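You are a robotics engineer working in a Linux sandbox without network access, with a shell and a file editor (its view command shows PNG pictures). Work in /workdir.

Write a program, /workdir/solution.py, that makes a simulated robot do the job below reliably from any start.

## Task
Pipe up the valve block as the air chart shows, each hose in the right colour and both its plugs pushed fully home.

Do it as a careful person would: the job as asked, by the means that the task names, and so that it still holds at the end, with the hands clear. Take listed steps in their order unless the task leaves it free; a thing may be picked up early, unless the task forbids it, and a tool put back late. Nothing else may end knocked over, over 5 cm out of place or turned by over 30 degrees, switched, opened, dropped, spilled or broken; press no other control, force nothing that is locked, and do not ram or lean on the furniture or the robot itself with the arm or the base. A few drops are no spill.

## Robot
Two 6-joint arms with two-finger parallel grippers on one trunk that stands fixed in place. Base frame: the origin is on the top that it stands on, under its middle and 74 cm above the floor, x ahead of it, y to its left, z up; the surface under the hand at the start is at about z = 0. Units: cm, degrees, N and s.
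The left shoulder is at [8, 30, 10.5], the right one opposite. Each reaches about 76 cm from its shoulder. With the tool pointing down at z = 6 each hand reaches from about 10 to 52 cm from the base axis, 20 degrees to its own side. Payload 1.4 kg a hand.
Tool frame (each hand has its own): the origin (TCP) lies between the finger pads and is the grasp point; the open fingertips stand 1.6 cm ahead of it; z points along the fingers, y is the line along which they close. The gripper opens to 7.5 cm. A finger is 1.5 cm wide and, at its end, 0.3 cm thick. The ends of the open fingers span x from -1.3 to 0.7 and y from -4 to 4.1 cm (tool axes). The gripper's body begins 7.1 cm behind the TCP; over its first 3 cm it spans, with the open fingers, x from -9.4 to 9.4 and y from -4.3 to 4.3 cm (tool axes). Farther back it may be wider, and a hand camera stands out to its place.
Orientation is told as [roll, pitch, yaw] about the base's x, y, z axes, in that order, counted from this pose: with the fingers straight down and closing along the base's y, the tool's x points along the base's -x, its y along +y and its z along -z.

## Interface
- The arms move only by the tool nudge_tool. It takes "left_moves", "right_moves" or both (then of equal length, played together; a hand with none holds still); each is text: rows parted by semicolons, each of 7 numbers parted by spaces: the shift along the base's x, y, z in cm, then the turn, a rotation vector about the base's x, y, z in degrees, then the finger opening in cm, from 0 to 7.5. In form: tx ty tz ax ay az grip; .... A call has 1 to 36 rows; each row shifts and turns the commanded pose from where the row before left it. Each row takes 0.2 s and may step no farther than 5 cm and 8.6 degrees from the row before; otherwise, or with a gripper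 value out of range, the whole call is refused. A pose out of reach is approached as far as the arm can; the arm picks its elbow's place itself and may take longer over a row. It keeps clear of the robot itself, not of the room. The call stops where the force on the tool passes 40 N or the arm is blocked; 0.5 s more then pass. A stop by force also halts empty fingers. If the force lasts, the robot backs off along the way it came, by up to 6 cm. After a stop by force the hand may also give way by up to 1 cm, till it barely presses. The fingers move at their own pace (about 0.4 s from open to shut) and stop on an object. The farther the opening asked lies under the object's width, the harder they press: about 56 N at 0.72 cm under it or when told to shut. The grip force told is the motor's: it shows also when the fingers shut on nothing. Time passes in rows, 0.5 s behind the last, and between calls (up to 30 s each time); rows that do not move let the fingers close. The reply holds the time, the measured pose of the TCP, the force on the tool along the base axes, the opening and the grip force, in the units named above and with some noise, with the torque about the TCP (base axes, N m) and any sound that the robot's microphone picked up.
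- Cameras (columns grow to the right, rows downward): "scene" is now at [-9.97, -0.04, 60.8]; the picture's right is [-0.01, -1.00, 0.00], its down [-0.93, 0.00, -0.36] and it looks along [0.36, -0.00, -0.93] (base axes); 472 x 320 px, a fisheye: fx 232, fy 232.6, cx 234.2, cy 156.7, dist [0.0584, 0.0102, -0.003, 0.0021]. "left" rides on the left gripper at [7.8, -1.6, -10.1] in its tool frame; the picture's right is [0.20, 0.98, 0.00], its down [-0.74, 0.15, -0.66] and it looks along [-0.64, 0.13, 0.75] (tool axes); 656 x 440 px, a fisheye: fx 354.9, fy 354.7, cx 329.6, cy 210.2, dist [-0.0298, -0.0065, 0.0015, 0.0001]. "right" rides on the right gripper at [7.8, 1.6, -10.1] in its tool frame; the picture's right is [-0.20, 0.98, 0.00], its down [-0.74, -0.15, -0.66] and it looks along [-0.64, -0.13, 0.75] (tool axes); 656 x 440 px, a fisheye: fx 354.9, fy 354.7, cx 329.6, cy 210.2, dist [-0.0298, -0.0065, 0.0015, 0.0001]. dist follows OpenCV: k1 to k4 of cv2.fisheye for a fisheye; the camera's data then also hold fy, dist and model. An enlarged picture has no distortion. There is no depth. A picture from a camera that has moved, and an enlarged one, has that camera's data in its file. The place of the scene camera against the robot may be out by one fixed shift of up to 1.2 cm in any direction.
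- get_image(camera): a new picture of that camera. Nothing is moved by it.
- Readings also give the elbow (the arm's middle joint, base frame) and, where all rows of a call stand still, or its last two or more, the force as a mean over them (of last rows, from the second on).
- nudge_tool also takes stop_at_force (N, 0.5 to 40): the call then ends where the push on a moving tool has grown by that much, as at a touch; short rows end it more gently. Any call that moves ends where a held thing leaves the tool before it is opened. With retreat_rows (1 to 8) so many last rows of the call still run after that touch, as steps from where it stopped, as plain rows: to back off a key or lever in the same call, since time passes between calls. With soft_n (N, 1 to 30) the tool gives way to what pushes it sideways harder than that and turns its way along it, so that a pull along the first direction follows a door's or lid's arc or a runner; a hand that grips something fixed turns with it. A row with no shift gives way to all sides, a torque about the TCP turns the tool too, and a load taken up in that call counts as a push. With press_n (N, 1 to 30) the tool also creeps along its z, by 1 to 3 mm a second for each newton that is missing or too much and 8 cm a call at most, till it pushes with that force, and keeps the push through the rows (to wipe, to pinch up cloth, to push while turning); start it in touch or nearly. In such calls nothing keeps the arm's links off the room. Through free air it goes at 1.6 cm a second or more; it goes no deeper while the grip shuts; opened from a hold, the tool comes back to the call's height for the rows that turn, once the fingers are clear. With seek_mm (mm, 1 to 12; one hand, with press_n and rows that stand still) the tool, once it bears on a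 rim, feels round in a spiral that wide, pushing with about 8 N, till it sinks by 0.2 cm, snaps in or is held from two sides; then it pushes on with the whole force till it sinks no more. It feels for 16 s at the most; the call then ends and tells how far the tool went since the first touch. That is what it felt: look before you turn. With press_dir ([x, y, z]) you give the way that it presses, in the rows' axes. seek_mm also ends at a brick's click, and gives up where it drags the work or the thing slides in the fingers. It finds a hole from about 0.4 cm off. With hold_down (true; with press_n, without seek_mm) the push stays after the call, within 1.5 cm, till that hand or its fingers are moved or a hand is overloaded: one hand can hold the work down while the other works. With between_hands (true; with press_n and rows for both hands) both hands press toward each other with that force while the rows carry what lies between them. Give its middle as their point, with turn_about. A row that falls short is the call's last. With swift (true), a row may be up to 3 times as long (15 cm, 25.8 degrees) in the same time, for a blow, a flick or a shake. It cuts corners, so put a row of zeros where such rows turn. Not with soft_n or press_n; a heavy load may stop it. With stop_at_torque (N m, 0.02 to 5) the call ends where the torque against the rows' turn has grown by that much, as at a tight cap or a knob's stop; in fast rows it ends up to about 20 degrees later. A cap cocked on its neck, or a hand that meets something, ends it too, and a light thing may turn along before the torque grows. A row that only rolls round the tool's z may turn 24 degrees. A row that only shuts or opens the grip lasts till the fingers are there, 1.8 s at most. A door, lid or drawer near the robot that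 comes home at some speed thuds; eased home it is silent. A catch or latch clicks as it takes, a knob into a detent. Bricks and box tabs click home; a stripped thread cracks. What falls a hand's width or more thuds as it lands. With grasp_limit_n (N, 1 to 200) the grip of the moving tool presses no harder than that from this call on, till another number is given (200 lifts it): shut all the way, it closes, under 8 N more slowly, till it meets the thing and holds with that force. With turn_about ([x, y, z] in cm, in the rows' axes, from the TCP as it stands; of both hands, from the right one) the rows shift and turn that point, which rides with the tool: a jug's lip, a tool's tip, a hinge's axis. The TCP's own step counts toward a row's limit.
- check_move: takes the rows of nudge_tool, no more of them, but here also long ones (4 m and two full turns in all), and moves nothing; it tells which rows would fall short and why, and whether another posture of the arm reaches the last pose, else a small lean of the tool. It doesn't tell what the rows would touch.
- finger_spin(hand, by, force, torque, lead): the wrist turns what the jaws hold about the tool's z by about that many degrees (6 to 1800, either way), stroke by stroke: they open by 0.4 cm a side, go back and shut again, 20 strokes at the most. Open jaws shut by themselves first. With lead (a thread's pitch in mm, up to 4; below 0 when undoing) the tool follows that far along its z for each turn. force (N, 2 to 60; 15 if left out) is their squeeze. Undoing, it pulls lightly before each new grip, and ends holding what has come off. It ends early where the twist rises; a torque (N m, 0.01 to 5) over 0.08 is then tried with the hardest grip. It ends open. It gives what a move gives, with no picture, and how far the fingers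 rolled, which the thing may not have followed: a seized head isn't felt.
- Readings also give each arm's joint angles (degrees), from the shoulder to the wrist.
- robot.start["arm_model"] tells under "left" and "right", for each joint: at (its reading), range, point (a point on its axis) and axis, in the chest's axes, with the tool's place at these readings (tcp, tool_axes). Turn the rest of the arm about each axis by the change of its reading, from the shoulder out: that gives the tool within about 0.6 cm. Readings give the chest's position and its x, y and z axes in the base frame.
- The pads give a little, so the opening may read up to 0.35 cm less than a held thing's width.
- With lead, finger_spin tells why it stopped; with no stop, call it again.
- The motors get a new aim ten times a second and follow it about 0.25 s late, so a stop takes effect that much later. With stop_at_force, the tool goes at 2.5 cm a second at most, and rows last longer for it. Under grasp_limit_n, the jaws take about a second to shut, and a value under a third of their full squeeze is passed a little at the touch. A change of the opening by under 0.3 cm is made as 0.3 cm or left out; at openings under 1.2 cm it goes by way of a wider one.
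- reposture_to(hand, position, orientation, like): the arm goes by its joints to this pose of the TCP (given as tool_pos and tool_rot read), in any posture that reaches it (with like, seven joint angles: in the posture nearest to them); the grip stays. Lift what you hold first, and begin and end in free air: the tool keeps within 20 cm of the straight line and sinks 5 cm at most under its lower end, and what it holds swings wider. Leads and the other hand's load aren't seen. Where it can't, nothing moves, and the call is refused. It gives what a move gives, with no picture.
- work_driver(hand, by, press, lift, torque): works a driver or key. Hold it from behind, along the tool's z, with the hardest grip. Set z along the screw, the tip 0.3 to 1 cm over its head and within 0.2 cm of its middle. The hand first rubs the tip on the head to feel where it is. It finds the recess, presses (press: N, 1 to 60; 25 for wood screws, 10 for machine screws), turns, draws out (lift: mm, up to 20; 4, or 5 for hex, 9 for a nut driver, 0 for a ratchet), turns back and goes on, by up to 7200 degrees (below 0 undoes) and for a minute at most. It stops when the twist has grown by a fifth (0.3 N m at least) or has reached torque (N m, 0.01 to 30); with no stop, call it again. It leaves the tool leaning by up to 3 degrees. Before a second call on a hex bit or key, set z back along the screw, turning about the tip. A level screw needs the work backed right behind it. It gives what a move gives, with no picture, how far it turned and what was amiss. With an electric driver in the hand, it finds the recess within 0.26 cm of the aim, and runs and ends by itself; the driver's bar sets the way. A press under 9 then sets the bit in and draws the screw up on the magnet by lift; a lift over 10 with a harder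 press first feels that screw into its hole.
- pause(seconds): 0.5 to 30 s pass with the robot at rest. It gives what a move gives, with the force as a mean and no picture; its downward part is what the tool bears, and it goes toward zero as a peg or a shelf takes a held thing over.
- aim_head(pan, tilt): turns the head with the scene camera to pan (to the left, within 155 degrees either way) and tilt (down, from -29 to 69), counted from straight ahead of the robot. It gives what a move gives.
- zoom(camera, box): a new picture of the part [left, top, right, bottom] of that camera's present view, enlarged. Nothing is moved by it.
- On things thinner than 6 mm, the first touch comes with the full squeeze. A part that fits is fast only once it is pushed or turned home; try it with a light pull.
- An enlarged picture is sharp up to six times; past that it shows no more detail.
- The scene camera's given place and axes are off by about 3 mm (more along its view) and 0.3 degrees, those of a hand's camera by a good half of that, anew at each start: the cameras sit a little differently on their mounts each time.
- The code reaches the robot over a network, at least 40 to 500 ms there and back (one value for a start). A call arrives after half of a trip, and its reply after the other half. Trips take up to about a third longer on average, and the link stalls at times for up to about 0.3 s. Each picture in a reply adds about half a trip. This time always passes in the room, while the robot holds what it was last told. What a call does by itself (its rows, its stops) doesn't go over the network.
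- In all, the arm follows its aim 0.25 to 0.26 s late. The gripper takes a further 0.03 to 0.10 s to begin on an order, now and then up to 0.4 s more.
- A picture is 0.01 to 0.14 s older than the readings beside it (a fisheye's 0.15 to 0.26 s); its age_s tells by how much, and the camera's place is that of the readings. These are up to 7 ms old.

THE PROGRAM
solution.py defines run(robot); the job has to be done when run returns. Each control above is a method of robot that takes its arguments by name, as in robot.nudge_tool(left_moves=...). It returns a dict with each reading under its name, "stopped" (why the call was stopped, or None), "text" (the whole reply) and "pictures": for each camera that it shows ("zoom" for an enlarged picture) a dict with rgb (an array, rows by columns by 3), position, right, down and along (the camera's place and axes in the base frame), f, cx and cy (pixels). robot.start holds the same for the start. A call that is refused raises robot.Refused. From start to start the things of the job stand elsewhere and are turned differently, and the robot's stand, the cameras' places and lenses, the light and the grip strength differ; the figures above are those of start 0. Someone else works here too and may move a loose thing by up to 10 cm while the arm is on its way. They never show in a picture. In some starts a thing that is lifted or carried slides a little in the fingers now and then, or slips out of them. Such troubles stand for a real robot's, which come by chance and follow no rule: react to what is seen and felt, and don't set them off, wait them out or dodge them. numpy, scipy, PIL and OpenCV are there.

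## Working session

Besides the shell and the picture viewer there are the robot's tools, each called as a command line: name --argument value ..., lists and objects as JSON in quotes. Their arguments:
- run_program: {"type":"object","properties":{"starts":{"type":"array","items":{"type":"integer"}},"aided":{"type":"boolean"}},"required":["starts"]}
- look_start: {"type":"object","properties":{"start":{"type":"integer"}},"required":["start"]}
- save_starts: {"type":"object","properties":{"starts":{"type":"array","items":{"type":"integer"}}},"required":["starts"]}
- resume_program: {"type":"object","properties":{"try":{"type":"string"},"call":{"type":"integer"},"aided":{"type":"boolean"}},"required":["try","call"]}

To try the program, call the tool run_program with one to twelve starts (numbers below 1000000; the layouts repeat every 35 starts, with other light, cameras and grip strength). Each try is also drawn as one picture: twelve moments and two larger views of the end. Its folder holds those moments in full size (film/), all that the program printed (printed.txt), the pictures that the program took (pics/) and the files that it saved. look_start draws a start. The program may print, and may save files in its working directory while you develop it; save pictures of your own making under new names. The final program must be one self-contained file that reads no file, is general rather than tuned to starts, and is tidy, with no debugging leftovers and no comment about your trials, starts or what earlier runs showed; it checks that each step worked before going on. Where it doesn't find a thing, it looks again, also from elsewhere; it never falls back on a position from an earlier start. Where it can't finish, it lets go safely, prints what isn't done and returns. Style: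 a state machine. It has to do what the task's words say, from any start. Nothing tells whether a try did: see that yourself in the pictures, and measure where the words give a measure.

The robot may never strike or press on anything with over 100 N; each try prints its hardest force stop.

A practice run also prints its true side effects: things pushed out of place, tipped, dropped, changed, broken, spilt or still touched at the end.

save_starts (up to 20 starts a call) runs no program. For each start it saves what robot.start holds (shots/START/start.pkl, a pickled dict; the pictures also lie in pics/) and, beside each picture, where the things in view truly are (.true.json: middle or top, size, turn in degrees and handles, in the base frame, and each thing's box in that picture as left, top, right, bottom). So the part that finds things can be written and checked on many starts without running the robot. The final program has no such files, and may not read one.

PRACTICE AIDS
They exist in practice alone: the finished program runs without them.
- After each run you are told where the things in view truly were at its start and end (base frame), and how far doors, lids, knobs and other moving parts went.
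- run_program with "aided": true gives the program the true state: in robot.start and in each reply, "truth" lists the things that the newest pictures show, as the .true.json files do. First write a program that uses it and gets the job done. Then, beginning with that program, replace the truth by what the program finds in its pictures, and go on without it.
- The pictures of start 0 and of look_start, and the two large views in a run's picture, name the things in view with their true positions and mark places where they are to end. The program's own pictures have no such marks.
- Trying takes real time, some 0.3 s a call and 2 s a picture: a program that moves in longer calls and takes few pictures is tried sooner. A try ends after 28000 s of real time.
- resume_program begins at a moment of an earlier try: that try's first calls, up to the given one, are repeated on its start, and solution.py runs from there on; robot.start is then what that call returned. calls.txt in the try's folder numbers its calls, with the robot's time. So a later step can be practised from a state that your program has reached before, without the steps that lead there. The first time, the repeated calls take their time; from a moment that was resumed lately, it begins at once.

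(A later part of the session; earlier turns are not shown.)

```bash
cd /workdir/dev; cat src/p4*
```

```text
# ---------------------------------------------------------------- hoses on the table

MAP_STEP, MAP_Z = 0.1, 0.6
DARK = len(COLOURS)
TRACE_STEP = 0.6
SAG_LENGTH = 13.0


def disc(radius):
    return cv2.getStructuringElement(cv2.MORPH_ELLIPSE, (2 * round(radius / MAP_STEP) + 1,) * 2)


class TableMap:
    """Pictures laid flat on the table, as one layer for each hose colour and one for dark bodies."""

    def __init__(self, pictures, centre, half_x, half_y):
        self.eye = pictures[0].pose.pos
        self.points = sheet(np.array([*centre[:2], MAP_Z]), LEFT, AHEAD, half_y, half_x, MAP_STEP)
        rgb = blur(mosaic(pictures, self.points), 0.8)
        grey = brightness(rgb)
        light = grey / (cv2.medianBlur(np.clip(grey, 0, 255).astype(np.uint8), 61) + 1.0)
        plain = ramp(np.ptp(rgb, axis=-1) / (rgb.max(axis=-1) + 12), 0.35, 0.15)
        blue = ramp((rgb[..., 2] - rgb[..., 0]) / (rgb[..., 2] + 12), 0.2, 0.45)
        ridge = cv2.morphologyEx(np.log(grey + 10), cv2.MORPH_TOPHAT, disc(0.7))
        self.totes = cv2.morphologyEx((blur(blue, 1.5) > 0.3).astype(np.uint8), cv2.MORPH_OPEN, disc(1.5))
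        self.layers = np.dstack([blue, hose_orange(rgb), ramp(ridge, 0.08, 0.25) * ramp(light, 1.06, 1.22) * plain,
                                 ramp(light, 0.8, 0.55) * plain]).astype(np.float32)
        self.unseen = (grey < 1).astype(np.uint8)
        self.layers[cv2.dilate(self.totes | self.unseen, disc(0.4)) > 0] = 0.0
        self.unclaimed = self.layers.copy()

    def cells(self, points):
        return (points - self.points[0, 0])[..., 1::-1] / MAP_STEP

    def blank(self, balls):
        """Wipes out what the robot covers; each ball is a middle and a radius."""
        for middle, radius in balls:
            radius *= self.eye[2] / (self.eye[2] - middle[2]) / MAP_STEP
            for layers in (self.layers, self.unclaimed):
                cv2.circle(layers, self.cells(self.flat(middle)).astype(int).tolist(), int(radius), (0, 0, 0, 0), -1)

    def claim(self, hose):
        """Takes a finished hose out of the search for the others."""
        line = cv2.polylines(np.zeros_like(self.totes), [np.int32(self.cells(self.flat(hose.path)))], False, 1, 7)
        self.unclaimed[line > 0, COLOURS.index(hose.colour)] = 0.0

    def at(self, points, layers=None):
        return lookup(self.layers if layers is None else layers, self.cells(points))

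    def flat(self, points):
        """Where points above the table show in the map."""
        return self.eye + (points - self.eye) * (self.eye[2] - MAP_Z) / (self.eye[2] - points[..., 2:])

    def raised(self, points, heights):
        return self.eye + (points - self.eye) * (self.eye[2] - heights[:, None]) / (self.eye[2] - MAP_Z)

    def offset_of(self, near, reach):
        """How far things in a smaller map seem moved against this one, and how well they agree."""
        half_x, half_y = np.array(near.layers.shape[:2]) // 2 * MAP_STEP + reach
        around = self.at(sheet(near.points.mean(axis=(0, 1)), LEFT, AHEAD, half_y, half_x, MAP_STEP))
        weights = np.array([1, 1, 1, 0.6], np.float32)
        scores = cv2.matchTemplate(blur(around * weights, 3.5) + 0.004, blur(near.layers * weights, 3.5),
                                   cv2.TM_CCORR_NORMED, mask=1 - cv2.dilate(near.unseen, disc(1.0)))
        distances = np.linalg.norm(sheet(np.zeros(3), LEFT, AHEAD, reach, reach, MAP_STEP), axis=-1)
        place, score = best_match(np.nan_to_num(scores, posinf=0.0) - 0.004 * distances**2)
        shift = reach - place * MAP_STEP
        return shift[0] * LEFT + shift[1] * AHEAD, score


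def find_loose_plugs(table, jig):
    """All that looks like a plug: a dark body with a collar and a hose of one colour behind it."""
    places = table.points[::2, ::2][blur(table.layers[..., DARK], 3.0)[::2, ::2] > 0.35]
    places = places[(jig.local(places)[:, 0] < 1.0) | (np.abs(jig.local(places)[:, 1] + 2.0) > 40.0)]
    if not len(places):
        return []
    axes = heading(np.arange(0.0, 360.0, 7.5))

    def sample(axis, backs, sides, layers=None):
        offsets = (2.8 - np.array(backs))[:, None, None] * axis + np.array(sides)[:, None] * np.cross(UP, axis)
        return table.at(places[:, None, None] + offsets, layers)

    scores = []
    for axis in axes:
        body = sample(axis, (1.8, 2.3, 2.8, 3.3, 3.8), (-0.45, 0, 0.45))
        body = (body[..., DARK] + 0.4 * body[..., :DARK].max(axis=-1)).mean(axis=(1, 2))
        beside = sample(axis, (1.0, 2.0, 2.8, 3.6), (-1.25, 1.25))[..., DARK].mean(axis=(1, 2))
        collar = sample(axis, (4.35,), (-0.4, 0, 0.4), table.unclaimed)[..., :DARK].mean(axis=(1, 2))
        hose = sample(axis, (5.0, 5.6, 6.2, 6.8), (-0.15, 0.15), table.unclaimed)[..., :DARK].max(axis=2).mean(axis=1)
        scores.append((body * (1 - 0.6 * beside))[:, None] * np.sqrt(collar * hose))
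    scores, plugs = np.array(scores), []
    while scores.max() > 0.3:
        turn, place, colour = np.unravel_index(scores.argmax(), scores.shape)
        middle = places[place] + (2.8 - PLUG_LENGTH / 2) * axes[turn]
        plugs.append(Plug(COLOURS[colour], np.append(middle[:2], BODY_R), axes[turn], scores.max()))
        distance = np.linalg.norm(places - places[place], axis=1)
        scores[np.ix_(axes @ axes[turn] > 0.7, distance < 1.3, [colour])] = 0.0
        scores[:, distance < 2.6] *= 1.0 - 0.5 * plugs[-1].score
    return plugs


class Trace:
    """A beam search along all ways that a hose may take from one of its plugs."""

    def __init__(self, table, plug):
        self.table, self.plug = table, plug
        self.own = blur(table.unclaimed[..., COLOURS.index(plug.colour)], 1.0) / 0.9
        self.evidence = np.clip(np.maximum(self.own, 0.45 * table.layers.max(axis=-1)), 0, 1)
        self.stages = []
        points, angles = table.flat(plug.at(PLUG_LENGTH))[None], np.array([bearing(-plug.axis)])
        costs, turns = np.zeros(1), np.arange(-24.0, 24.1, 6.0)
        for _ in range(round((HOSE_LENGTH[plug.colour] + 9.0) / TRACE_STEP)):
            parents = np.repeat(np.arange(len(costs)), len(turns))
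            angles = (angles[:, None] + turns).ravel()
            steps = TRACE_STEP * heading(angles)
            points = points[parents] + steps
            seen = (table.at(points, self.evidence) + table.at(points - steps / 2, self.evidence)) / 2
            costs = (costs[:, None] + (turns / 17.0) ** 2).ravel() + 1.5 * (1 - seen)
            order = np.argsort(costs)
            cells = np.rint(np.column_stack([points[order, :2] / 0.25, angles[order] / 6.0])) @ [1e7, 1e4, 1.0]
            keep = order[np.sort(np.unique(cells, return_index=True)[1])[:900]]
            points, angles, costs = points[keep], angles[keep], costs[keep]
            self.stages.append((points, angles, costs, parents[keep]))

    def path(self, stage, index):
        points = []
        for stage_points, _, _, parents in self.stages[stage::-1]:
            points.append(stage_points[index])
            index = parents[index]
        return np.array(points[::-1])

    def lifted(self, path, other):
        """The path in space: a hose sags from a fitting down to the table."""
        along = TRACE_STEP * np.arange(1, len(path) + 1)
        heights = np.full(len(path), MAP_Z)
        for plug, distance in ((self.plug, along), (other, along[::-1])):
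            if plug is not None and plug.port is not None:
                heights = np.maximum(heights, PORT_Z * np.cos(np.pi / 2 * np.minimum(distance / (SAG_LENGTH + 3.0), 1)))
        return self.table.raised(path, heights)

    def to(self, other):
        """The cost and the path of the best way to another plug."""
        end, angle = self.table.flat(other.at(PLUG_LENGTH)), bearing(other.axis)
        length = HOSE_LENGTH[other.colour] + 1.5 * sum(plug.port is not None for plug in (self.plug, other))
        totals = [costs + np.minimum(np.linalg.norm(points - end, axis=1) / 0.5, 20.0) ** 2
                  + (wrap(angles - angle) / 20.0) ** 2 + (((stage + 1) * TRACE_STEP - length) / 1.5) ** 2
                  for stage, (points, angles, costs, _) in enumerate(self.stages)]
        stage = int(np.argmin([total.min() for total in totals]))
        return totals[stage].min(), self.lifted(self.path(stage, totals[stage].argmin()), other)

    def open_ended(self):
        """The hose as far as it can be seen."""
        path = self.path(round(HOSE_LENGTH[self.plug.colour] / TRACE_STEP), 0)
        gain = np.cumsum(np.minimum(self.table.at(path, self.own), 1.0) - 0.5)
        path = self.lifted(path[:max(gain.argmax(), 4) + 1], None)
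        axis = heading(bearing(path[-1] - path[-4]))
        return Hose([self.plug, Plug(self.plug.colour, path[-1] + axis * PLUG_LENGTH / 2, axis)], path)


@dataclass
class Hose:
    """A hose from its first plug to its second. A plug that is hidden has no score.
    The verdict is 1 if the two surely belong together, -1 if surely not, else 0."""
    plugs: list
    path: np.ndarray
    verdict: int = 0

    @property
    def colour(self):
        return self.plugs[0].colour

    def loose(self):
        return [plug for plug in self.plugs if plug.port is None]

    def path_from(self, plug):
        return self.path if plug is self.plugs[0] else self.path[::-1]

    def same_as(self, other):
        return all(any(plug.same_as(twin) for twin in other.plugs) for plug in self.plugs)


def gaps(points, others):
    """How far each point is from the nearest of the others, as seen from above."""
    return np.linalg.norm(points[:, None, :2] - others[:, :2], axis=-1).min(axis=1)


def groupings(items, count):
    """All ways to pick up to `count` pairs or single ones from a list."""
    if not items or not count:
        return [[]]
    first, rest = items[0], items[1:]
    ways = groupings(rest, count)
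    for second in rest + [None]:
        ways += [[(first, second)] + way for way in groupings([item for item in rest if item != second], count - 1)]
    return ways


def find_hoses(table, plugs, count, earlier):
    """Joins the plugs of one colour into `count` hoses. Where plugs have not moved, the verdicts
    of the `earlier` look count too. Returns the hoses and all that were considered."""
    traces = [Trace(table, plug) for plug in plugs]
    hoses, costs = {}, {}
    for i, trace in enumerate(traces):
        hoses[i, None] = trace.open_ended()
        costs[i, None] = 70.0 - len(hoses[i, None].path) * TRACE_STEP / 2
        for j in range(i + 1, len(plugs)):
            costs[i, j], path = trace.to(plugs[j])
            hoses[i, j] = Hose([plugs[i], plugs[j]], path)
            costs[i, j] -= 8.0 * max((old.verdict for old in earlier if old.same_as(hoses[i, j])), default=0)

    def cost(way):
        used = {index for pair in way for index in pair}
        unused = sum(200.0 if plug.port is not None else 25.0 * plug.score
                     for i, plug in enumerate(plugs) if i not in used)
        shared = sum((gaps(hoses[a].path, hoses[b].path) < 0.4).sum() for a, b in itertools.combinations(way, 2))
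        return sum(costs[pair] for pair in way) + 66.0 * (count - len(way)) + unused + 0.8 * max(shared - 5, 0)

    ways = sorted(((cost(way), way) for way in groupings(list(range(len(plugs))), count)), key=lambda item: item[0])
    for pair, hose in hoses.items():
        lead = min(total for total, way in ways if pair not in way) - min(total for total, way in ways if pair in way)
        hose.verdict = int(np.sign(lead)) if abs(lead) > 6.0 else 0
    find_hoses.debug = [(round(float(total), 1), way) for total, way in ways[:3]], costs  # DEV
    return [hoses[pair] for pair in ways[0][1]], list(hoses.values())


def map_hoses(table, jig, lines, seated, earlier):
    """All hoses: first those with both plugs in their fittings, then the rest, colour by colour."""
    hoses, in_port = [], {plug.port: plug for plug in seated}
    for line in lines:
        if all(port in in_port for port in line.ports):
            first, second = (in_port.pop(port) for port in line.ports)
            hoses.append(Hose([first, second], Trace(table, first).to(second)[1]))
            table.claim(hoses[-1])
    loose = [plug for plug in find_loose_plugs(table, jig)
             if all(np.linalg.norm(plug.middle - table.flat(seat.middle)) > 2.5 for seat in seated)]
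    for colour in COLOURS:
        count = sum(line.colour == colour for line in lines) - sum(hose.colour == colour for hose in hoses)
        plugs = [plug for plug in [*in_port.values(), *loose] if plug.colour == colour][:2 * count + 2]
        if count:
            found, earlier[colour] = find_hoses(table, plugs, count, earlier[colour])
            hoses += found
    return hoses
```

```bash
cd /workdir/dev; cat src/p7*
```

```text
# ---------------------------------------------------------------- the job

HEAD_AIMS = [(0, 52), (10, 58), (-10, 58), (0, 46)]
TABLE_TILES = [(20.0, 62.0), (-22.0, 22.0), (-58.0, -20.0)]
JAW_VIEW = sheet(PAD, AHEAD, LEFT, 2.6, 2.6, 2.6)
INSPECTION = np.array([-STANDOFF, 0.0, -1.15])
PROBES = [(0.0, 0.11), (0.0, 0.11), (0.0, -0.04), (0.0, 0.11), (0.0, 0.28), (0.15, 0.11)]
MOST_MOVES = 60
MOST_SNAGS = 6


def box_round(point, half):
    return point + np.array(list(itertools.product((-half, half), (-half, half), (-half / 2, half / 2))))


def nominal_hold(colour):
    """A well-taken plug in the tool's frame."""
    return plug_in_port(ORIGIN, 0, colour, 0.0).moved(port_grip(ORIGIN, 0, 0.0).inverse())


@dataclass
class Trip:
    """What is known during one move, from leaving the parking place to coming back."""
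    move: Move
    pickup: Pose = None
    held: Plug = None
    drift: Pose = None
    misses: int = 0
    snags: int = 0


class Job:
    """The state machine. Each state does its step, checks it and returns the next state."""

    def __init__(self, robot):
        self.rig = Rig(robot)
        self.jig = self.lines = self.face_marks = self.chart_marks = self.head_aim = None
        self.table = self.room = self.trip = None
        self.hoses, self.seated, self.free, self.home = [], [], set(), {}
        self.earlier = {colour: [] for colour in COLOURS}
        self.failures = []
        self.moves = self.fruitless = 0

    def run(self):
        state = self.unfold
        while state is not None:
            note("STATE", state.__name__)  # DEV
            self.rig.robot.tag = state.__name__  # DEV
            try:
                state = state()
            except Exception as snag:
                note("SNAG", snag, "" if isinstance(snag, Snag) else "BUG " + __import__("traceback").format_exc())  # DEV
                state = self.after_snag(snag)

    @property
    def side(self):
        return self.trip.move.side

    @property
    def hand(self):
        return self.rig.pose[self.side]

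    def go(self, path, **options):
        self.rig.follow({self.side: path}, **options)

    # Looking and planning.

    def unfold(self):
        self.rig.follow({side: way_to_park(side, self.rig.pose[side]) for side in SIDES})
        return self.locate if self.head_aim is None else self.look_again

    def table_pictures(self):
        return [self.rig.head_picture(np.array([[x, y, 0.0] for x in (5.0, 44.0) for y in span]))
                for span in TABLE_TILES]

    def face_pictures(self, jig):
        return [self.rig.head_picture(jig.place([[0.0, y + dy, z] for dy in (-11.5, 11.5) for z in (-2.0, 5.0)]))
                for y in (21.0, 0.0, -26.0)]

    def locate(self):
        rig = self.rig
        for aim in HEAD_AIMS:
            rig.aim_head(*aim)
            rough = find_jig_roughly(self.table_pictures())
            if rough is None:
                continue
            faces = self.face_pictures(rough)
            jig = refine_jig(faces, rough)
            if jig is None:
                continue
            chart = rig.head_picture(jig.place([CHART_FOOT + y * LEFT - height * CHART_DOWN
                                                for y in (-24.0, 24.0) for height in (-2.0, 31.0)]))
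            self.lines = read_chart(chart, faces, jig)
            if self.lines:
                self.face_marks, self.chart_marks = face_landmarks(faces, jig), chart_landmarks(chart, jig)
                rig.head_shift = (PORT_Z - jig.pos[2]) * UP
                self.jig = jig.shifted(rig.head_shift)
                note("jig", self.jig.pos, bearing(jig.rot[:, 0]), rig.head_shift, self.lines)  # DEV
                self.head_aim = aim
                return self.survey
        return self.give_up("the valve block or its chart could not be made out")

    def check_fittings(self):
        """Finds the plugs that sit in fittings. `home` holds the least depth at which each counts as home."""
        self.rig.aim_head(*self.head_aim)
        faces = self.face_pictures(self.jig)
        self.seated = []
        in_use = {port: line.colour for line in self.lines for port in line.ports if port not in self.free}
        for port, colour in in_use.items():
            picture = best_view(faces, self.jig.place(port_point(port)))
            depth = seated_depth(picture, self.jig, port, colour)
            note("port", port, depth, "bore", find_bore(picture, self.jig.inverse() @ picture.pose, port, 0.2)[1], "collar", seated_depth.debug, self.home.get(port, "-"))  # DEV
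            if find_bore(picture, self.jig.inverse() @ picture.pose, port, 0.2)[1] > 0.55:
                self.free.add(port)
                self.home.pop(port, None)
            elif depth is not None:
                self.seated.append(plug_in_port(self.jig, port, colour, min(depth, HOME_DEPTH)))
                least = self.home.pop(port, np.inf)
                if depth >= least:
                    self.home[port] = max(least, depth - 0.11)
            elif port in self.home:
                self.seated.append(plug_in_port(self.jig, port, colour, HOME_DEPTH))
        return self.survey if self.undone() else self.finish

    def undone(self):
        return [line for line in self.lines if any(port not in self.home for port in line.ports)]

    def survey(self):
        self.table = TableMap(self.table_pictures(), np.array([22.0, 2.0]), 23.0, 64.0)
        self.table.blank(self.rig.outline())
        self.hoses = map_hoses(self.table, self.jig, self.lines, self.seated, self.earlier)
        self.room = Room(self.jig, self.table, [plug.port for plug in self.seated])
        note_survey(self)  # DEV
        return self.plan

    def plan(self):
        self.moves += 1
        if self.moves > MOST_MOVES:
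            return self.give_up("too many moves have failed")
        planner = Planner(self.room, self.lines, self.hoses, self.failures, self.fruitless)
        pushes = (planner.push_for(plug) for plug in self.seated if plug.port not in self.home)
        move = next(filter(None, pushes), None) or planner.next_move()
        self.fruitless += 1
        if move is None:
            return self.look_again
        note("MOVE", move.kind, move.cost, move.side, move.plug.colour, move.plug.middle, bearing(move.plug.axis), "port", move.port, move.style, "grip", move.grip.pos, tool_angles(move.grip.rot), "goal", move.goal and move.goal.pos)  # DEV
        self.trip = Trip(move)
        return self.approach

    def look_again(self):
        self.rig.aim_head(*HEAD_AIMS[self.moves % len(HEAD_AIMS)])
        return self.survey

    # Taking a plug or a hose.

    def approach(self):
        move = self.trip.move
        self.rig.grip[self.side] = OPENING
        self.go(joined(self.side, [self.hand, parking_poses(self.side)[0], move.way_in[0]]) + move.way_in[1:])
        return {"fit": self.take_plug, "shift": self.take_hose, "push": self.regrip}[move.kind]

    def table_offset(self, point):
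        """How far from its place in the map the hand camera sees what lies round a point."""
        near = TableMap([self.rig.hand_picture(self.side)], point, 7.0, 7.0)
        note("offset", *self.table.offset_of(near, 3.5))  # DEV
        return self.table.offset_of(near, 3.5)

    def sight(self, guess, reach):
        picture = self.rig.hand_picture(self.side, self.hand.local(box_round(guess.middle, 4.0)))
        plug = sight_loose_plug(picture, guess, reach)
        note("sight", plug.middle, bearing(plug.axis), plug.axis[2], plug.score, "moved", plug.middle - guess.middle)  # DEV
        return plug

    def take_plug(self):
        move = self.trip.move
        offset, _ = self.table_offset(move.plug.at(PLUG_LENGTH))
        plug = self.sight(move.plug.moved(ORIGIN.shifted(offset)), 2.4)
        eye = self.rig.lens[self.side].pose.pos
        alike = [other for hose in self.hoses if hose.colour == plug.colour for other in hose.loose() if other.score]
        if max(alike, key=lambda other: unit(other.middle + offset - eye) @ unit(plug.middle - eye)) is not move.plug:
            raise Snag("another plug lies where this one should")
        for height in (2.2, 0.7, 0.7):
            hover = plug_grip(plug, *move.style).shifted(height * UP)
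            if plug.score < 0.4 or np.linalg.norm(plug.middle - move.plug.middle) > 4.5:
                raise Snag("the plug is not where it was")
            if height < 1.0 and np.linalg.norm(hover.pos - self.hand.pos) < 0.25:
                break
            self.go([hover], stride=1.0, stop_at_force=10)
            plug = self.sight(plug, 1.0)
        self.rig.set_grip(self.side, 2.0)
        self.rig.feel(self.side, [plug_grip(plug, *move.style)], 0.15)
        note("at grip", self.hand.local(plug.at(GRIP_BACK)) - PAD)  # DEV
        self.rig.set_grip(self.side, 0.0)
        self.trip.pickup, self.trip.held = self.hand, nominal_hold(plug.colour)
        self.check_width()
        return self.carry

    def check_width(self):
        if not 0.95 < self.rig.width(self.side) < 1.55:
            raise Snag("the fingers do not hold a plug's body")

    def take_hose(self):
        """Straddles the hose and closes in two steps, each with the fingertips on the table."""
        move = self.trip.move
        offset, agreement = self.table_offset(move.grip.pos)
        if agreement < 0.45:
            raise Snag("the hose is not where it was")
        along = heading(tool_angles(move.grip.rot)[0])
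        offset -= 0.5 * (offset @ along) * along
        self.go([move.grip.shifted(offset + 2.8 * UP)], stride=1.5)
        for opening in (1.3, 0.0):
            self.rig.feel(self.side, [move.grip.shifted(offset - 1.0 * UP)], 0.25)
            self.rig.set_grip(self.side, opening)
        self.trip.pickup = self.hand
        if not 0.08 < self.rig.width(self.side) < 1.55:
            raise Snag("the fingers have missed the hose")
        return self.shift

    def shift(self):
        *path, goal = self.trip.move.way_across
        self.lay_down(path, goal.shifted(self.trip.pickup.pos - self.trip.move.grip.pos))
        return self.release

    def lay_down(self, path, goal):
        self.go(path + [goal.shifted(1.5 * UP)], stride=2.0, stop_at_force=12)
        self.rig.feel(self.side, [goal], 0.25)

    # Fitting a plug.

    def carry(self):
        self.go(self.trip.move.way_across, stride=2.0, stop_at_force=12)
        return self.inspect

    def inspect(self):
        """Measures how the plug sits in the fingers, against the plain wall under the fitting."""
        trip = self.trip
        self.check_width()
        self.steer(self.locate_hand(), self.lined_up(INSPECTION))
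        picture = self.rig.hand_picture(self.side, JAW_VIEW)
        seen = sight_held_plug(picture, trip.held.moved(self.hand), self.hand.rot[:, 1], 5.0)
        held = seen.moved(self.hand.inverse())
        pitch, seat = turn_onto(nominal_hold(held.colour).axis, held.axis)[1], held.at(GRIP_BACK) - PAD
        note("held", seat, "along", seat @ held.axis, "pitch", pitch, held.score, collar_colour(picture, seen))  # DEV
        if held.score < 0.25 or collar_colour(picture, seen) != held.colour:
            raise Snag("the plug in the fingers is not the one that was meant")
        if not -9.0 < pitch < 11.0 or np.linalg.norm(seat) > 1.1 or seat @ held.axis < -0.8:
            raise Snag("the plug sits badly in the fingers")
        trip.held = held
        return self.align

    def locate_hand(self):
        """The hand's true pose in the jig's frame."""
        trip = self.trip
        picture = self.rig.hand_picture(self.side)
        known = [trip.drift @ picture.pose] if trip.drift else []
        for guesses in (known, camera_guesses(picture, self.jig.inverse() @ picture.pose, self.face_marks)):
            fits = [fit_camera(picture, guess, self.face_marks, self.chart_marks) for guess in guesses]
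            camera, support = max(fits, key=lambda fit: fit[1], default=(None, 0))
            note("   support", [fit[1] for fit in fits])  # DEV
            if support >= 8:
                trip.drift = camera @ picture.pose.inverse()
                return trip.drift @ self.hand
        raise Snag("the hand camera cannot make out the fittings")

    def steer(self, tool, want, gain=1.0):
        """Moves the hand from its true pose in the jig's frame toward another."""
        want = tool.toward(want, gain)
        turn = self.jig.rot @ want.rot @ tool.rot.T @ self.jig.rot.T
        self.go([Pose(self.hand.pos + self.jig.rot @ (want.pos - tool.pos), turn @ self.hand.rot)], stride=0.6, rest=2)

    def tip_offset(self, tool):
        offset = tool.place(self.trip.held.at(0.0)) - port_point(self.trip.move.port)
        note("   tip", offset, "tilt", turn_onto(AHEAD, tool.rot @ self.trip.held.axis), "tool", tool_angles(tool.rot))  # DEV
        return offset

    def lined_up(self, tip):
        """The hand's pose that holds the plug square to its fitting with its tip at a given offset.
        The less the plug stands out, the more the fingers must lean to clear the block."""
        held, level = self.trip.held, tool_axes(0.0)
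        lean = tool_angles(spin(turn_onto(level @ held.axis, AHEAD)) @ level)[1]
        overhang = (held.at(GRIP_BACK) - PAD) @ held.axis
        rot = tool_axes(0.0, max(lean, np.interp(overhang, (-0.7, 0.0), (LEAN, LEAN - 6.0))))
        return Pose(port_point(self.trip.move.port) + tip - rot @ held.at(0.0), rot)

    def align(self):
        target = np.array([0.0, *PROBES[self.trip.misses]])
        tool = self.locate_hand()
        self.tip_offset(tool)  # DEV
        for gap, gain in [(2.0, 1.0), (1.0, 1.0), (0.5, 0.9)] + [(0.25, 0.7)] * 6:
            self.steer(tool, self.lined_up(target - gap * AHEAD), gain)
            tool = self.locate_hand()
            error = self.tip_offset(tool) - target
            if gap < 0.6 and error[0] > -0.55 and np.linalg.norm(error[1:]) < 0.09:
                break
        if np.linalg.norm(error[1:]) > 0.4 or error[0] < -1.0:
            raise Snag("the plug cannot be lined up with its fitting")
        return self.push

    def push(self):
        """Pushes ever harder until the plug snaps home, or turns out to have missed the bore."""
        trip = self.trip
        self.free.discard(trip.move.port)
        thrust = Thrust(self.rig, self.side, trip.held.at(0.0), self.jig.rot[:, 0])
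        try:
            if self.depth() < 0.0:
                thrust.bear(0.0, 0.2 - self.depth())
            firm = thrust.rise(3.0, 6.0, 9.0, 11.5)
            if firm and self.seen_depth() > 0.25:
                firm = thrust.rise(14.0, 16.0, 18.0, 20.0)
                if firm and not thrust.snapped and 0.7 < self.seen_depth() < 1.45:
                    firm = thrust.rise(22.0, 24.0, 26.0)
            if firm and thrust.snapped:
                thrust.bear(thrust.force + 1.0, 0.0)
        finally:
            thrust.relax()
        depth = self.seen_depth()
        note("RESULT", thrust.snapped, depth)  # DEV
        if depth > (1.1 if thrust.snapped else 1.35):
            self.home[trip.move.port] = 1.49 if trip.move.kind == "fit" else 1.3
            trip.move.plug.port = trip.move.port
            self.fruitless = 0
            dev_tug(self)  # DEV
            return self.release
        trip.misses += 3 if depth > 0.7 else 1
        if trip.misses >= len(PROBES):
            raise Snag("the plug does not go home")
        self.back_out()
        return self.inspect

    def seen_depth(self):
        return self.tip_offset(self.locate_hand())[0]

    def depth(self):
        return (self.trip.drift @ self.hand).place(self.trip.held.at(0.0))[0]

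    def back_out(self):
        """Draws the held plug straight back from its fitting."""
        if self.depth() > 0.3:
            thrust = Thrust(self.rig, self.side, self.trip.held.at(0.0), -self.jig.rot[:, 0])
            for force in (2.0, 4.0, 6.0, 8.0, 10.0, 12.0):
                if self.depth() > 0.0:
                    thrust.bear(force, 0.3)
            thrust.relax()
        self.go([self.hand.shifted(-max(STANDOFF + self.depth(), 0.0) * self.jig.rot[:, 0])], stride=0.7)

    def regrip(self):
        """Takes hold of a plug that sits in its fitting but is not home."""
        trip = self.trip
        plug = trip.move.plug.moved(self.jig.inverse())
        want = plug_grip(plug).shifted(-0.1 * AHEAD)
        for back in (3.0, 1.2, 0.0, 0.0):
            self.steer(self.locate_hand(), want.shifted(-back * want.rot[:, 2]))
        self.rig.set_grip(self.side, 0.0)
        trip.held = plug.moved(self.locate_hand().inverse())
        trip.pickup = port_grip(self.jig, trip.move.port, -STANDOFF).shifted((BODY_R + 0.3 - PORT_Z) * UP)
        self.check_width()
        return self.push

    def release(self):
        self.rig.set_grip(self.side, OPENING)
        if self.trip.drift:
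            self.rig.play({self.side: self.rig.steps(self.hand, [self.hand.shifted(-3.0 * self.hand.rot[:, 2])], 1.0)})
        return self.withdraw

    def withdraw(self):
        path = self.room.way_out(self.side, self.hand)
        self.go(path + joined(self.side, [path[-1]] + parking_poses(self.side)))
        self.trip = None
        return self.check_fittings

    # Mishaps and endings.

    def after_snag(self, snag):
        trip = self.trip
        if trip is None:
            self.moves += 5
            return self.give_up(snag) if self.moves > MOST_MOVES else self.unfold
        trip.snags += 1
        if trip.snags == 1:
            self.failures.append(trip.move)
        if trip.snags > MOST_SNAGS:
            return self.give_up(snag)
        holding = trip.pickup and self.rig.grip[self.side] == 0.0 and self.rig.width(self.side) > 0.08
        if holding and trip.snags < 3:
            return self.put_back if trip.snags == 1 else self.put_down
        return self.release

    def put_back(self):
        """Lays what the hand holds down where it was taken, by the way that it came."""
        trip = self.trip
        if trip.drift:
            self.back_out()
        way = [trip.pickup] + trip.move.way_across
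        nearest = int(np.argmin([np.linalg.norm(pose.pos - self.hand.pos) for pose in way]))
        if np.linalg.norm(self.hand.pos - trip.pickup.pos) > 1.5:
            self.lay_down(way[1:nearest][::-1], trip.pickup.shifted(0.2 * UP))
        return self.release

    def put_down(self):
        """Lowers what the hand holds where it is."""
        self.rig.feel(self.side, [self.hand.shifted((self.trip.pickup.pos - self.hand.pos) * UP)], 0.4)
        return self.release

    def finish(self):
        print("All hoses are fitted.")

    def give_up(self, reason):
        missing = ", ".join(f"{line.colour} hose" for line in self.undone()) if self.lines else "all hoses"
        print(f"Stopping, as {reason}. Not done: {missing}.")
        return self.let_go

    def let_go(self):
        for side in SIDES:
            if self.rig.grip[side] == 0.0:
                self.rig.set_grip(side, OPENING)


def run(robot):
    robot = Rec(robot)  # DEV
    try:  # DEV
        Job(robot).run()  # DEV
    finally:  # DEV
        robot.save()  # DEV
    return  # DEV
    Job(robot).run()
```

```bash
cd /workdir/dev; cat src/p0* src/p6* rec.py
```

```text
"""Pipe up the valve block as the air chart shows.

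The head camera finds the fittings, reads the chart and maps the hoses. Each plug is then
taken by its body, lined up with its fitting in the hand camera and pushed until it snaps home.
Lengths are in cm, angles in degrees, forces in N.
"""
import collections
import itertools
from dataclasses import dataclass

import cv2
import numpy as np
from scipy import ndimage
from scipy.optimize import least_squares, linear_sum_assignment
from scipy.spatial.transform import Rotation

AHEAD, LEFT, UP = np.eye(3)

# The robot.
SIDES = {"left": 1, "right": -1}
ARM_BASE = {"left": np.array([6.0, 30.0, 0.0]), "right": np.array([6.0, -30.0, 0.0])}
TOOL_DOWN = np.diag([-1.0, 1.0, -1.0])
JOINT_LIMITS = np.array([[-148, 173], [-88, 118], [2, 175], [-88, 88], [2, 178], [-118, 118]])
LEAST_ELBOW = 49.0
SHOULDER, UPPER_ARM, FOREARM, ELBOW_CRANK, WRIST_LINK = (2.0, 10.5), 26.4, 25.2, 13.75, 7.36
WRIST = np.array([-4.4, 0.0, -16.63])
JOINT_STIFFNESS = np.array([400.0, 400.0, 400.0, 13.0, 13.0, 13.0])
LEAN = 38.0
TRAVEL_Z = 19.0

# The jig, in its own frame: origin in the mouth of the middle fitting, x into the block.
PORT_Y = np.array([25.0, 18.0, 8.0, 4.0, 0.0, -4.0, -8.0, -18.0, -23.0, -33.5])
VALVE_PORTS = [2, 3, 4, 5, 6]
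OTHER_PORTS = [0, 1, 7, 8, 9]
PORT_Z = 4.5
FACE_X = 0.835
BORE_R = 0.41
CHART_FOOT = np.array([19.75, 0.0, 7.0])
CHART_TILT = 17.9
CHART_ROWS = (20.95, 16.5, 12.0, 7.5, 3.05)

# The plug, measured back from its tip.
PLUG_LENGTH, BODY_FRONT, COLLAR_FRONT = 4.5, 1.6, 4.2
STEM_R, BODY_R, COLLAR_R = 0.3, 0.7, 0.63
COLOURS = ("blue", "orange", "white")
HOSE_LENGTH = {"blue": 34.2, "orange": 34.2, "white": 45.5}
HOME_DEPTH = 1.58


# ---------------------------------------------------------------- the robot

HARDEST_PUSH = 30.0


class Snag(Exception):
    """A step did not work out; the job backs off and plans again."""


class Rig:
    """The robot's controls in terms of poses."""

    def __init__(self, robot):
        self.robot = robot
        self.take(robot.start)
        self.grip = {side: 7.5 for side in SIDES}
        self.lens = {name: Picture(data) for name, data in robot.start["pictures"].items()}
        self.mount = {side: self.pose[side].inverse() @ self.lens[side].pose for side in SIDES}
        self.head_aim, self.head_shift = None, np.zeros(3)

    def take(self, reading):
        self.reading = reading
        self.pose = {side: Pose(np.array(reading[side + "_tool_pos"], float), Rotation.from_euler(
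            "xyz", reading[side + "_tool_rot"], degrees=True).as_matrix() @ TOOL_DOWN) for side in SIDES}

    def width(self, side):
        return self.reading[side + "_grip_width"]

    def outline(self):
        """Balls that fill the lower parts of both arms."""
        balls = []
        for side, base in ARM_BASE.items():
            shoulder = base + SHOULDER[1] * UP
            balls += [(middle, 3.6) for middle in np.linspace(base, shoulder, 6)]
            balls += [(middle, 2.9) for middle in np.linspace(shoulder, self.reading[side + "_elbow"], 14)]
        return balls

    def aim_head(self, pan, tilt):
        if self.head_aim == (pan, tilt):
            return
        self.head_aim = (pan, tilt)
        self.robot.aim_head(pan=pan, tilt=tilt)
        self.take(self.robot.pause(seconds=0.5))
        self.lens["scene"] = Picture(self.robot.get_image(camera="scene")["pictures"]["scene"])

    def hand_picture(self, side, around=None):
        """A picture from a hand camera, enlarged on points in the tool's frame if given."""
        if around is None:
            picture = self.lens[side] = Picture(self.robot.get_image(camera=side)["pictures"][side])
        else:
            picture = self.zoom(side, self.lens[side].pixels(around, self.mount[side]))
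        self.pose[side] = picture.pose @ self.mount[side].inverse()
        return picture

    def head_picture(self, around):
        picture = self.zoom("scene", self.lens["scene"].pixels(around - self.head_shift))
        picture.pose = picture.pose.shifted(self.head_shift)
        return picture

    def zoom(self, camera, pixels):
        lens = self.lens[camera]
        pixels = pixels.reshape(-1, 2)
        low = np.clip(pixels.min(axis=0), 0, lens.size - 20)
        high = np.clip(pixels.max(axis=0), low + 16, lens.size - 1)
        reply = self.robot.zoom(camera=camera, box=[int(v) for v in (*low, *high)])
        return Picture(reply["pictures"]["zoom"], lens.gains)

    @staticmethod
    def steps(last, path, stride):
        """Rows of shift and turn that lead from a pose through a list of others."""
        rows = []
        for pose in path:
            shift, turn = pose.pos - last.pos, spin_of(pose.rot @ last.rot.T)
            count = int(np.ceil(max(np.linalg.norm(shift) / stride, np.linalg.norm(turn) / 8.0, 0.5)))
            rows += [np.concatenate([shift, turn]) / count] * count
            last = pose
        return rows

    def play(self, rows, **options):
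        """Plays rows for one or both hands; returns why the robot stopped, if it did."""
        length = max(len(r) for r in rows.values())
        for first in range(0, length, 36):
            for side, moves in rows.items():
                moves = (moves + [np.zeros(6)] * length)[first:min(first + 36, length)]
                options[side + "_moves"] = "; ".join(
                    " ".join(f"{v:.3f}" for v in (*move, self.grip[side])) for move in moves)
            self.take(self.robot.nudge_tool(**options))
            if self.reading["stopped"] or "out of reach" in self.reading["text"]:
                return self.reading["stopped"] or "a pose is out of reach"
        return None

    def follow(self, paths, stride=4.0, rest=1, **options):
        """Leads hands through lists of poses; raises Snag if the move is cut short."""
        rows = {side: self.steps(self.pose[side], path, stride) + [np.zeros(6)] * rest for side, path in paths.items()}
        stopped = self.play(rows, **options)
        if stopped:
            raise Snag(stopped)
        for side, path in paths.items():
            error = path[-1].inverse() @ self.pose[side]
            if np.linalg.norm(error.pos) > 2.5 or np.linalg.norm(spin_of(error.rot)) > 8.0:
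                raise Snag("the hand did not arrive")

    def feel(self, side, path, stride):
        """Leads a hand slowly through a list of poses until it touches something."""
        self.play({side: self.steps(self.pose[side], path, stride)}, stop_at_force=5)

    def set_grip(self, side, opening):
        self.grip[side] = opening
        self.play({side: [np.zeros(6)] * 2})


class Thrust:
    """A straight push or pull on the held plug that allows for the give of the joints."""

    def __init__(self, rig, side, tip, direction):
        self.rig, self.side, self.tip, self.direction = rig, side, tip, direction
        self.start = self.aim = rig.pose[side]
        self.force = 0.0
        self.snapped = False

    def travel(self):
        return (self.rig.pose[self.side].place(self.tip) - self.start.place(self.tip)) @ self.direction

    def bear(self, force, lead):
        """Asks for `force`, a little ahead of where the tip is; False if it must not be raised further."""
        rig, side = self.rig, self.side
        pose = self.start.shifted((self.travel() + lead) * self.direction)
        aim = strained(side, pose, pose.place(self.tip), force * self.direction)
        stopped = rig.play({side: rig.steps(self.aim, [aim], 0.6) + [np.zeros(6)] * 2})
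        self.snapped |= "snap" in rig.reading["text"]
        note("   bear", force, "travel", self.travel())  # DEV
        felt = -np.dot(rig.reading[side + "_contact_force"], self.direction)
        lost = stopped or (force > 13.0 and felt < 4.0)
        self.aim, self.force = (rig.pose[side], 0.0) if lost else (aim, force)
        return not lost and felt < HARDEST_PUSH

    def rise(self, *forces):
        """Bears with each force in turn, until a snap is heard."""
        return all(self.bear(force, 0.1) for force in forces if not self.snapped)

    def relax(self):
        if self.force:
            self.bear(0.0, -0.015 * self.force)


import pickle as _pk
def note(*a):
    if Rec.me: Rec.me.log(*a)
def note_survey(job):
    R=Rec.me
    if not R: return
    for h in job.hoses: R.log('  hose',h.plugs[0].colour,[(p.port if p.port is not None else (round(float(p.middle[0]),1),round(float(p.middle[1]),1),round(float(bearing(p.axis))),round(float(p.score),2))) for p in h.plugs],h.verdict)
    R.surveys.append(dict(pic=len(R.pics)-1,hoses=[dict(path=h.path,plugs=[(p.colour,p.middle,p.axis,p.score,p.port) for p in h.plugs]) for h in job.hoses],jig=(job.jig.pos,job.jig.rot),shift=job.rig.head_shift,home=set(job.home)))
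    T={}
    for p in R.pics[-3:]:
        for t in p['truth'] or []:
            if 'plug' in t['name']: T[tuple(t['centre'])]=t['name'][0]
    if T: R.log('  TRUE',' '.join('%s(%.1f,%.1f,%.1f)'%(n,*c) for c,n in sorted(T.items(),key=lambda i:(i[1],-i[0][1]))))
    R.save()
class Rec:
    """Development wrapper: keeps pictures, readings and notes."""
    me=None
    def __init__(s,robot):
        s.r=robot; s.start=robot.start; s.Refused=robot.Refused; s.last=robot.start; s.pics=[]; s.n=0; s.tag=''
        s.f=open('log.txt','w'); s.truth=None; Rec.me=s; s.surveys=[]
    def __getattr__(s,name):
        def call(**k):
            r=getattr(s.r,name)(**k); s.n+=1
            if 'left_tool_pos' in r: s.last=r
            if r.get('truth'): s.truth=r['truth']
            for c,p in r.get('pictures',{}).items():
                p={a:b for a,b in p.items() if a!='rgb'}; p.update(tag=s.tag,kind=c,cam=k.get('camera'),truth=r.get('truth'),call=s.n,read={a:b for a,b in s.last.items() if a not in('pictures','truth','arm_model','text')})
                s.pics.append(p)
            if name=='nudge_tool':
                for h in('left','right'):
                    if h+'_moves' in k:
                        extra=[l[:150] for l in r['text'].split('\n') if not l.startswith(('left_','right_','chest','head','time_s','left joints','right joints','stops so far'))]
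                        s.log('   .',h,'n',k[h+'_moves'].count(';')+1,r[h+'_tool_pos'],r[h+'_tool_rot'],'F',r.get(h+'_mean force',r[h+'_contact_force']),'w',r[h+'_grip_width'],{a:b for a,b in k.items() if 'moves' not in a} or '',extra or '')
            return r
        return call
    def log(s,*a):
        with np.printoptions(precision=2,suppress=True,linewidth=200):
            print('[%d %.0fs p%d]'%(s.n,s.last['time_s'],len(s.pics)-1),*[('%.2f'%v if isinstance(v,(float,np.floating)) else v) for v in a],file=s.f,flush=True)
    def save(s):
        _pk.dump(dict(pics=s.pics,surveys=s.surveys),open('rec.pkl','wb'))
DEV_TUG=[]
def dev_tug(job):
    trip=job.trip
    if trip.move.kind=='fit' and trip.move.port in DEV_TUG:
        t=Thrust(job.rig,job.side,trip.held.at(0.0),-job.jig.rot[:,0]); d0=job.tip_offset(job.locate_hand())[0]
        for f in (6,9,11,12,13,14,15):
            t.bear(f,0.0)
            if job.tip_offset(job.locate_hand())[0]<d0-0.12: break
        t.relax(); job.tip_offset(job.locate_hand())
```

```bash
cd /workdir/dev; cat src/p1*
```

```text
# ---------------------------------------------------------------- geometry

def unit(v):
    v = np.asarray(v, float)
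    return v / np.maximum(np.linalg.norm(v, axis=-1, keepdims=True), 1e-12)


def heading(angle):
    a = np.radians(angle)
    return np.stack([np.cos(a), np.sin(a), np.zeros_like(a)], axis=-1)


def bearing(v):
    return np.degrees(np.arctan2(v[..., 1], v[..., 0]))


def wrap(angle):
    return (angle + 180.0) % 360.0 - 180.0


def spin(vector):
    return Rotation.from_rotvec(vector, degrees=True).as_matrix()


def spin_of(matrix):
    return Rotation.from_matrix(matrix).as_rotvec(degrees=True)


def turn_onto(a, b):
    """The smallest rotation vector that turns direction a onto direction b."""
    axis = np.cross(a, b)
    return unit(axis) * np.degrees(np.arctan2(np.linalg.norm(axis), a @ b))


@dataclass
class Pose:
    pos: np.ndarray
    rot: np.ndarray

    def __matmul__(self, other):
        return Pose(self.place(other.pos), self.rot @ other.rot)

    def inverse(self):
        return Pose(-self.rot.T @ self.pos, self.rot.T)

    def place(self, points):
        return np.asarray(points) @ self.rot.T + self.pos

    def local(self, points):
        return (np.asarray(points) - self.pos) @ self.rot

    def shifted(self, shift):
        return Pose(self.pos + shift, self.rot)

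    def turned(self, vector, about):
        turn = spin(vector)
        return Pose(about + turn @ (self.pos - about), turn @ self.rot)

    def toward(self, other, share):
        turn = spin(share * spin_of(other.rot @ self.rot.T))
        return Pose(self.pos + share * (other.pos - self.pos), turn @ self.rot)


ORIGIN = Pose(np.zeros(3), np.eye(3))


def tool_axes(yaw, lean=LEAN, roll=0.0):
    """Fingers down and leaning toward `yaw`, then rolled about that heading."""
    return spin(UP * yaw) @ spin(AHEAD * roll) @ spin(-LEFT * lean) @ TOOL_DOWN


def tool_angles(rot):
    """The yaw, lean and roll that tool_axes takes."""
    yaw, roll, pitch = Rotation.from_matrix(rot @ TOOL_DOWN).as_euler("ZXY", degrees=True)
    return np.array([yaw, -pitch, roll])


def arm_joints(side, pose):
    """The joint angles that give a tool pose, or come nearest to it."""
    wrist = pose.place(WRIST)
    azimuth = bearing(wrist - ARM_BASE[side])
    out, across = heading(azimuth), heading(azimuth + 90.0)
    fingers = pose.rot[:, 2]
    last = unit(fingers - (fingers @ across) * across)
    knuckle = wrist - WRIST_LINK * last - ARM_BASE[side]
    reach, height = knuckle @ out - SHOULDER[0], knuckle[2] - SHOULDER[1]
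    span = np.clip(np.hypot(reach, height), 5.0, UPPER_ARM + FOREARM - 0.3)
    shoulder = np.degrees(np.arctan2(reach, height)
                          - np.arccos((UPPER_ARM**2 + span**2 - FOREARM**2) / (2 * UPPER_ARM * span)))
    elbow = ELBOW_CRANK + np.degrees(np.arccos((span**2 - UPPER_ARM**2 - FOREARM**2) / (2 * UPPER_ARM * FOREARM)))
    pitch = wrap(np.degrees(np.arctan2(last @ out, last[2])) - shoulder - elbow)
    swing = 90.0 + SIDES[side] * np.degrees(np.arcsin(fingers @ across))
    roll = SIDES[side] * turn_onto(np.cross(across, last), pose.rot[:, 0]) @ -fingers
    return np.array([-SIDES[side] * azimuth, shoulder, elbow, pitch, swing, roll])


def arm_pose(side, joints):
    """The tool pose that joint angles give."""
    turn, shoulder, elbow, pitch, swing, roll = joints
    out, across = heading(-SIDES[side] * turn), heading(90.0 - SIDES[side] * turn)

    def link(angle):
        return np.sin(np.radians(angle)) * out + np.cos(np.radians(angle)) * UP

    last = link(shoulder + elbow + pitch)
    wrist = (ARM_BASE[side] + SHOULDER[0] * out + SHOULDER[1] * UP + UPPER_ARM * link(shoulder)
             + FOREARM * link(shoulder + elbow - ELBOW_CRANK) + WRIST_LINK * last)
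    fingers = np.sin(np.radians(swing)) * last - SIDES[side] * np.cos(np.radians(swing)) * across
    back = spin(-SIDES[side] * roll * fingers) @ np.cross(across, last)
    rot = np.column_stack([back, np.cross(fingers, back), fingers])
    return Pose(wrist - rot @ WRIST, rot)


def joint_margin(side, pose):
    """How far the joints are from their ends, and the arm from being stretched."""
    joints = arm_joints(side, pose)
    return min((joints - JOINT_LIMITS[:, 0]).min(), (JOINT_LIMITS[:, 1] - joints).min(), joints[2] - LEAST_ELBOW)


def strained(side, pose, point, force):
    """The pose to ask for so that the soft joints hold `pose` while `point` pushes with `force`."""
    joints, carried = arm_joints(side, pose), pose.local(point)
    levers = np.array([arm_pose(side, joints + step).place(carried) - point for step in np.eye(6) * 0.01])
    torques = levers @ force / 100.0 / np.radians(0.01)
    return arm_pose(side, joints + np.degrees(torques / JOINT_STIFFNESS))


def straight(start, goal):
    """Poses along a straight line, without the start."""
    turn = np.linalg.norm(spin_of(goal.rot @ start.rot.T))
    count = int(max(np.linalg.norm(goal.pos - start.pos) / 2.5, turn / 7.0)) + 1
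    return [start.toward(goal, share) for share in np.linspace(0, 1, count + 1)[1:]]


def swung(side, start, goal):
    """Poses that the hand passes when all joints turn evenly, without the start."""
    first, last = (np.clip(arm_joints(side, pose), *JOINT_LIMITS.T) for pose in (start, goal))
    count = int(np.abs(last - first).max() / 5.0) + 1
    return [arm_pose(side, joints) for joints in np.linspace(first, last, count + 1)[1:]]


# ---------------------------------------------------------------- pictures

class Picture:
    """A white-balanced picture with its lens and the pose of its camera."""

    def __init__(self, data, gains=None):
        rgb = np.asarray(data["rgb"], np.float32)
        self.gains = self.grey_gains(rgb) if gains is None else gains
        self.rgb = rgb * self.gains
        u, _, v = np.linalg.svd(np.array([data["right"], data["down"], data["along"]]).T)
        self.pose = Pose(np.array(data["position"], float), u @ v)
        self.focal = np.array([data["f"], data.get("fy", data["f"])], float)
        self.centre = np.array([data["cx"], data["cy"]], float)
        self.dist = data["dist"] if data.get("model") == "fisheye" else None
        self.size = np.array(rgb.shape[1::-1])

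    @staticmethod
    def grey_gains(rgb):
        pixels = cv2.blur(rgb, (5, 5))[::4, ::4].reshape(-1, 3) + 1.0
        level = pixels.mean(axis=1)
        pixels = pixels[(level > np.percentile(level, 45)) & (level < 245)]
        tint = np.median(pixels / pixels.mean(axis=1, keepdims=True), axis=0)
        return (1.0 / tint).astype(np.float32)

    def bent(self, angle):
        square = angle * angle
        k = self.dist
        return 1 + square * (k[0] + square * (k[1] + square * (k[2] + square * k[3])))

    def pixels(self, points, pose=None):
        q = (pose or self.pose).local(points)
        if self.dist is None:
            scale = 1.0 / np.maximum(q[..., 2], 1e-3)
        else:
            radius = np.maximum(np.hypot(q[..., 0], q[..., 1]), 1e-9)
            angle = np.arctan2(radius, q[..., 2])
            scale = angle * self.bent(angle) / radius
        return q[..., :2] * scale[..., None] * self.focal + self.centre

    def inside(self, pixels, border=0.0):
        return ((pixels >= border) & (pixels <= self.size - 1 - border)).all(axis=-1)

    def colours(self, points, pose=None):
        return lookup(self.rgb, self.pixels(points, pose))


def best_view(pictures, point):
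    return min(pictures, key=lambda picture: np.abs(picture.pixels(point) - picture.size / 2).max())


def lookup(image, pixels):
    """Bilinear samples of an image at an array of (column, row) places."""
    flat = np.clip(pixels.reshape(-1, 2), -1e4, 1e4).astype(np.float32)
    padded = np.resize(flat, (len(flat) // 1024 + 1, 1024, 2))
    values = cv2.remap(image, padded, None, cv2.INTER_LINEAR, borderMode=cv2.BORDER_REPLICATE)
    channels = image.shape[2:]
    return values.reshape((-1,) + channels)[:len(flat)].reshape(pixels.shape[:-1] + channels)


def sheet(centre, right, down, half_width, half_height, step):
    """A grid of points on a plane, laid out like a picture."""
    columns = np.arange(-round(half_width / step), round(half_width / step) + 1) * step
    rows = np.arange(-round(half_height / step), round(half_height / step) + 1) * step
    return centre + columns[None, :, None] * right + rows[:, None, None] * down


def ramp(values, low, high):
    return np.clip((values - low) / (high - low), 0.0, 1.0)


def blur(image, sigma):
    return cv2.GaussianBlur(image, (0, 0), sigma)


def brightness(rgb):
    return rgb.mean(axis=-1)


def ring_blue(rgb):
    red, green, blue = np.moveaxis(rgb, -1, 0)
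    return ramp((blue - np.maximum(red, green)) / (blue + 12), 0.1, 0.35)


def brass(rgb):
    red, green, blue = np.moveaxis(rgb, -1, 0)
    return (ramp((np.minimum(red, green) - blue) / (red + 12), 0.1, 0.3)
            * ramp((red - green) / (red + 12), 0.5, 0.35))


def hose_blue(rgb):
    red, green, blue = np.moveaxis(rgb, -1, 0)
    return ramp((blue - red) / (blue + 12), 0.25, 0.55) * ramp((green - red) / (blue + 12), 0.1, 0.22)


def hose_orange(rgb):
    red, green, _ = np.moveaxis(rgb, -1, 0)
    return ramp((red - green) / (red + 12), 0.25, 0.45)


def hose_colour(rgb):
    return COLOURS[np.argmax([hose_blue(rgb).mean(), hose_orange(rgb).mean(), 0.4])]


def peak_offset(before, peak, after):
    bend = np.minimum(before - 2 * peak + after, -1e-9)
    return np.clip(0.5 * (before - after) / bend, -0.5, 0.5)


def best_match(scores):
    """The top of a score map as (column, row), finer than a pixel, and its height."""
    inner = scores[1:-1, 1:-1]
    row, column = np.add(np.unravel_index(inner.argmax(), inner.shape), 1)
    return np.array([column + peak_offset(*scores[row, column - 1:column + 2]),
                     row + peak_offset(*scores[row - 1:row + 2, column])]), scores[row, column]
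```

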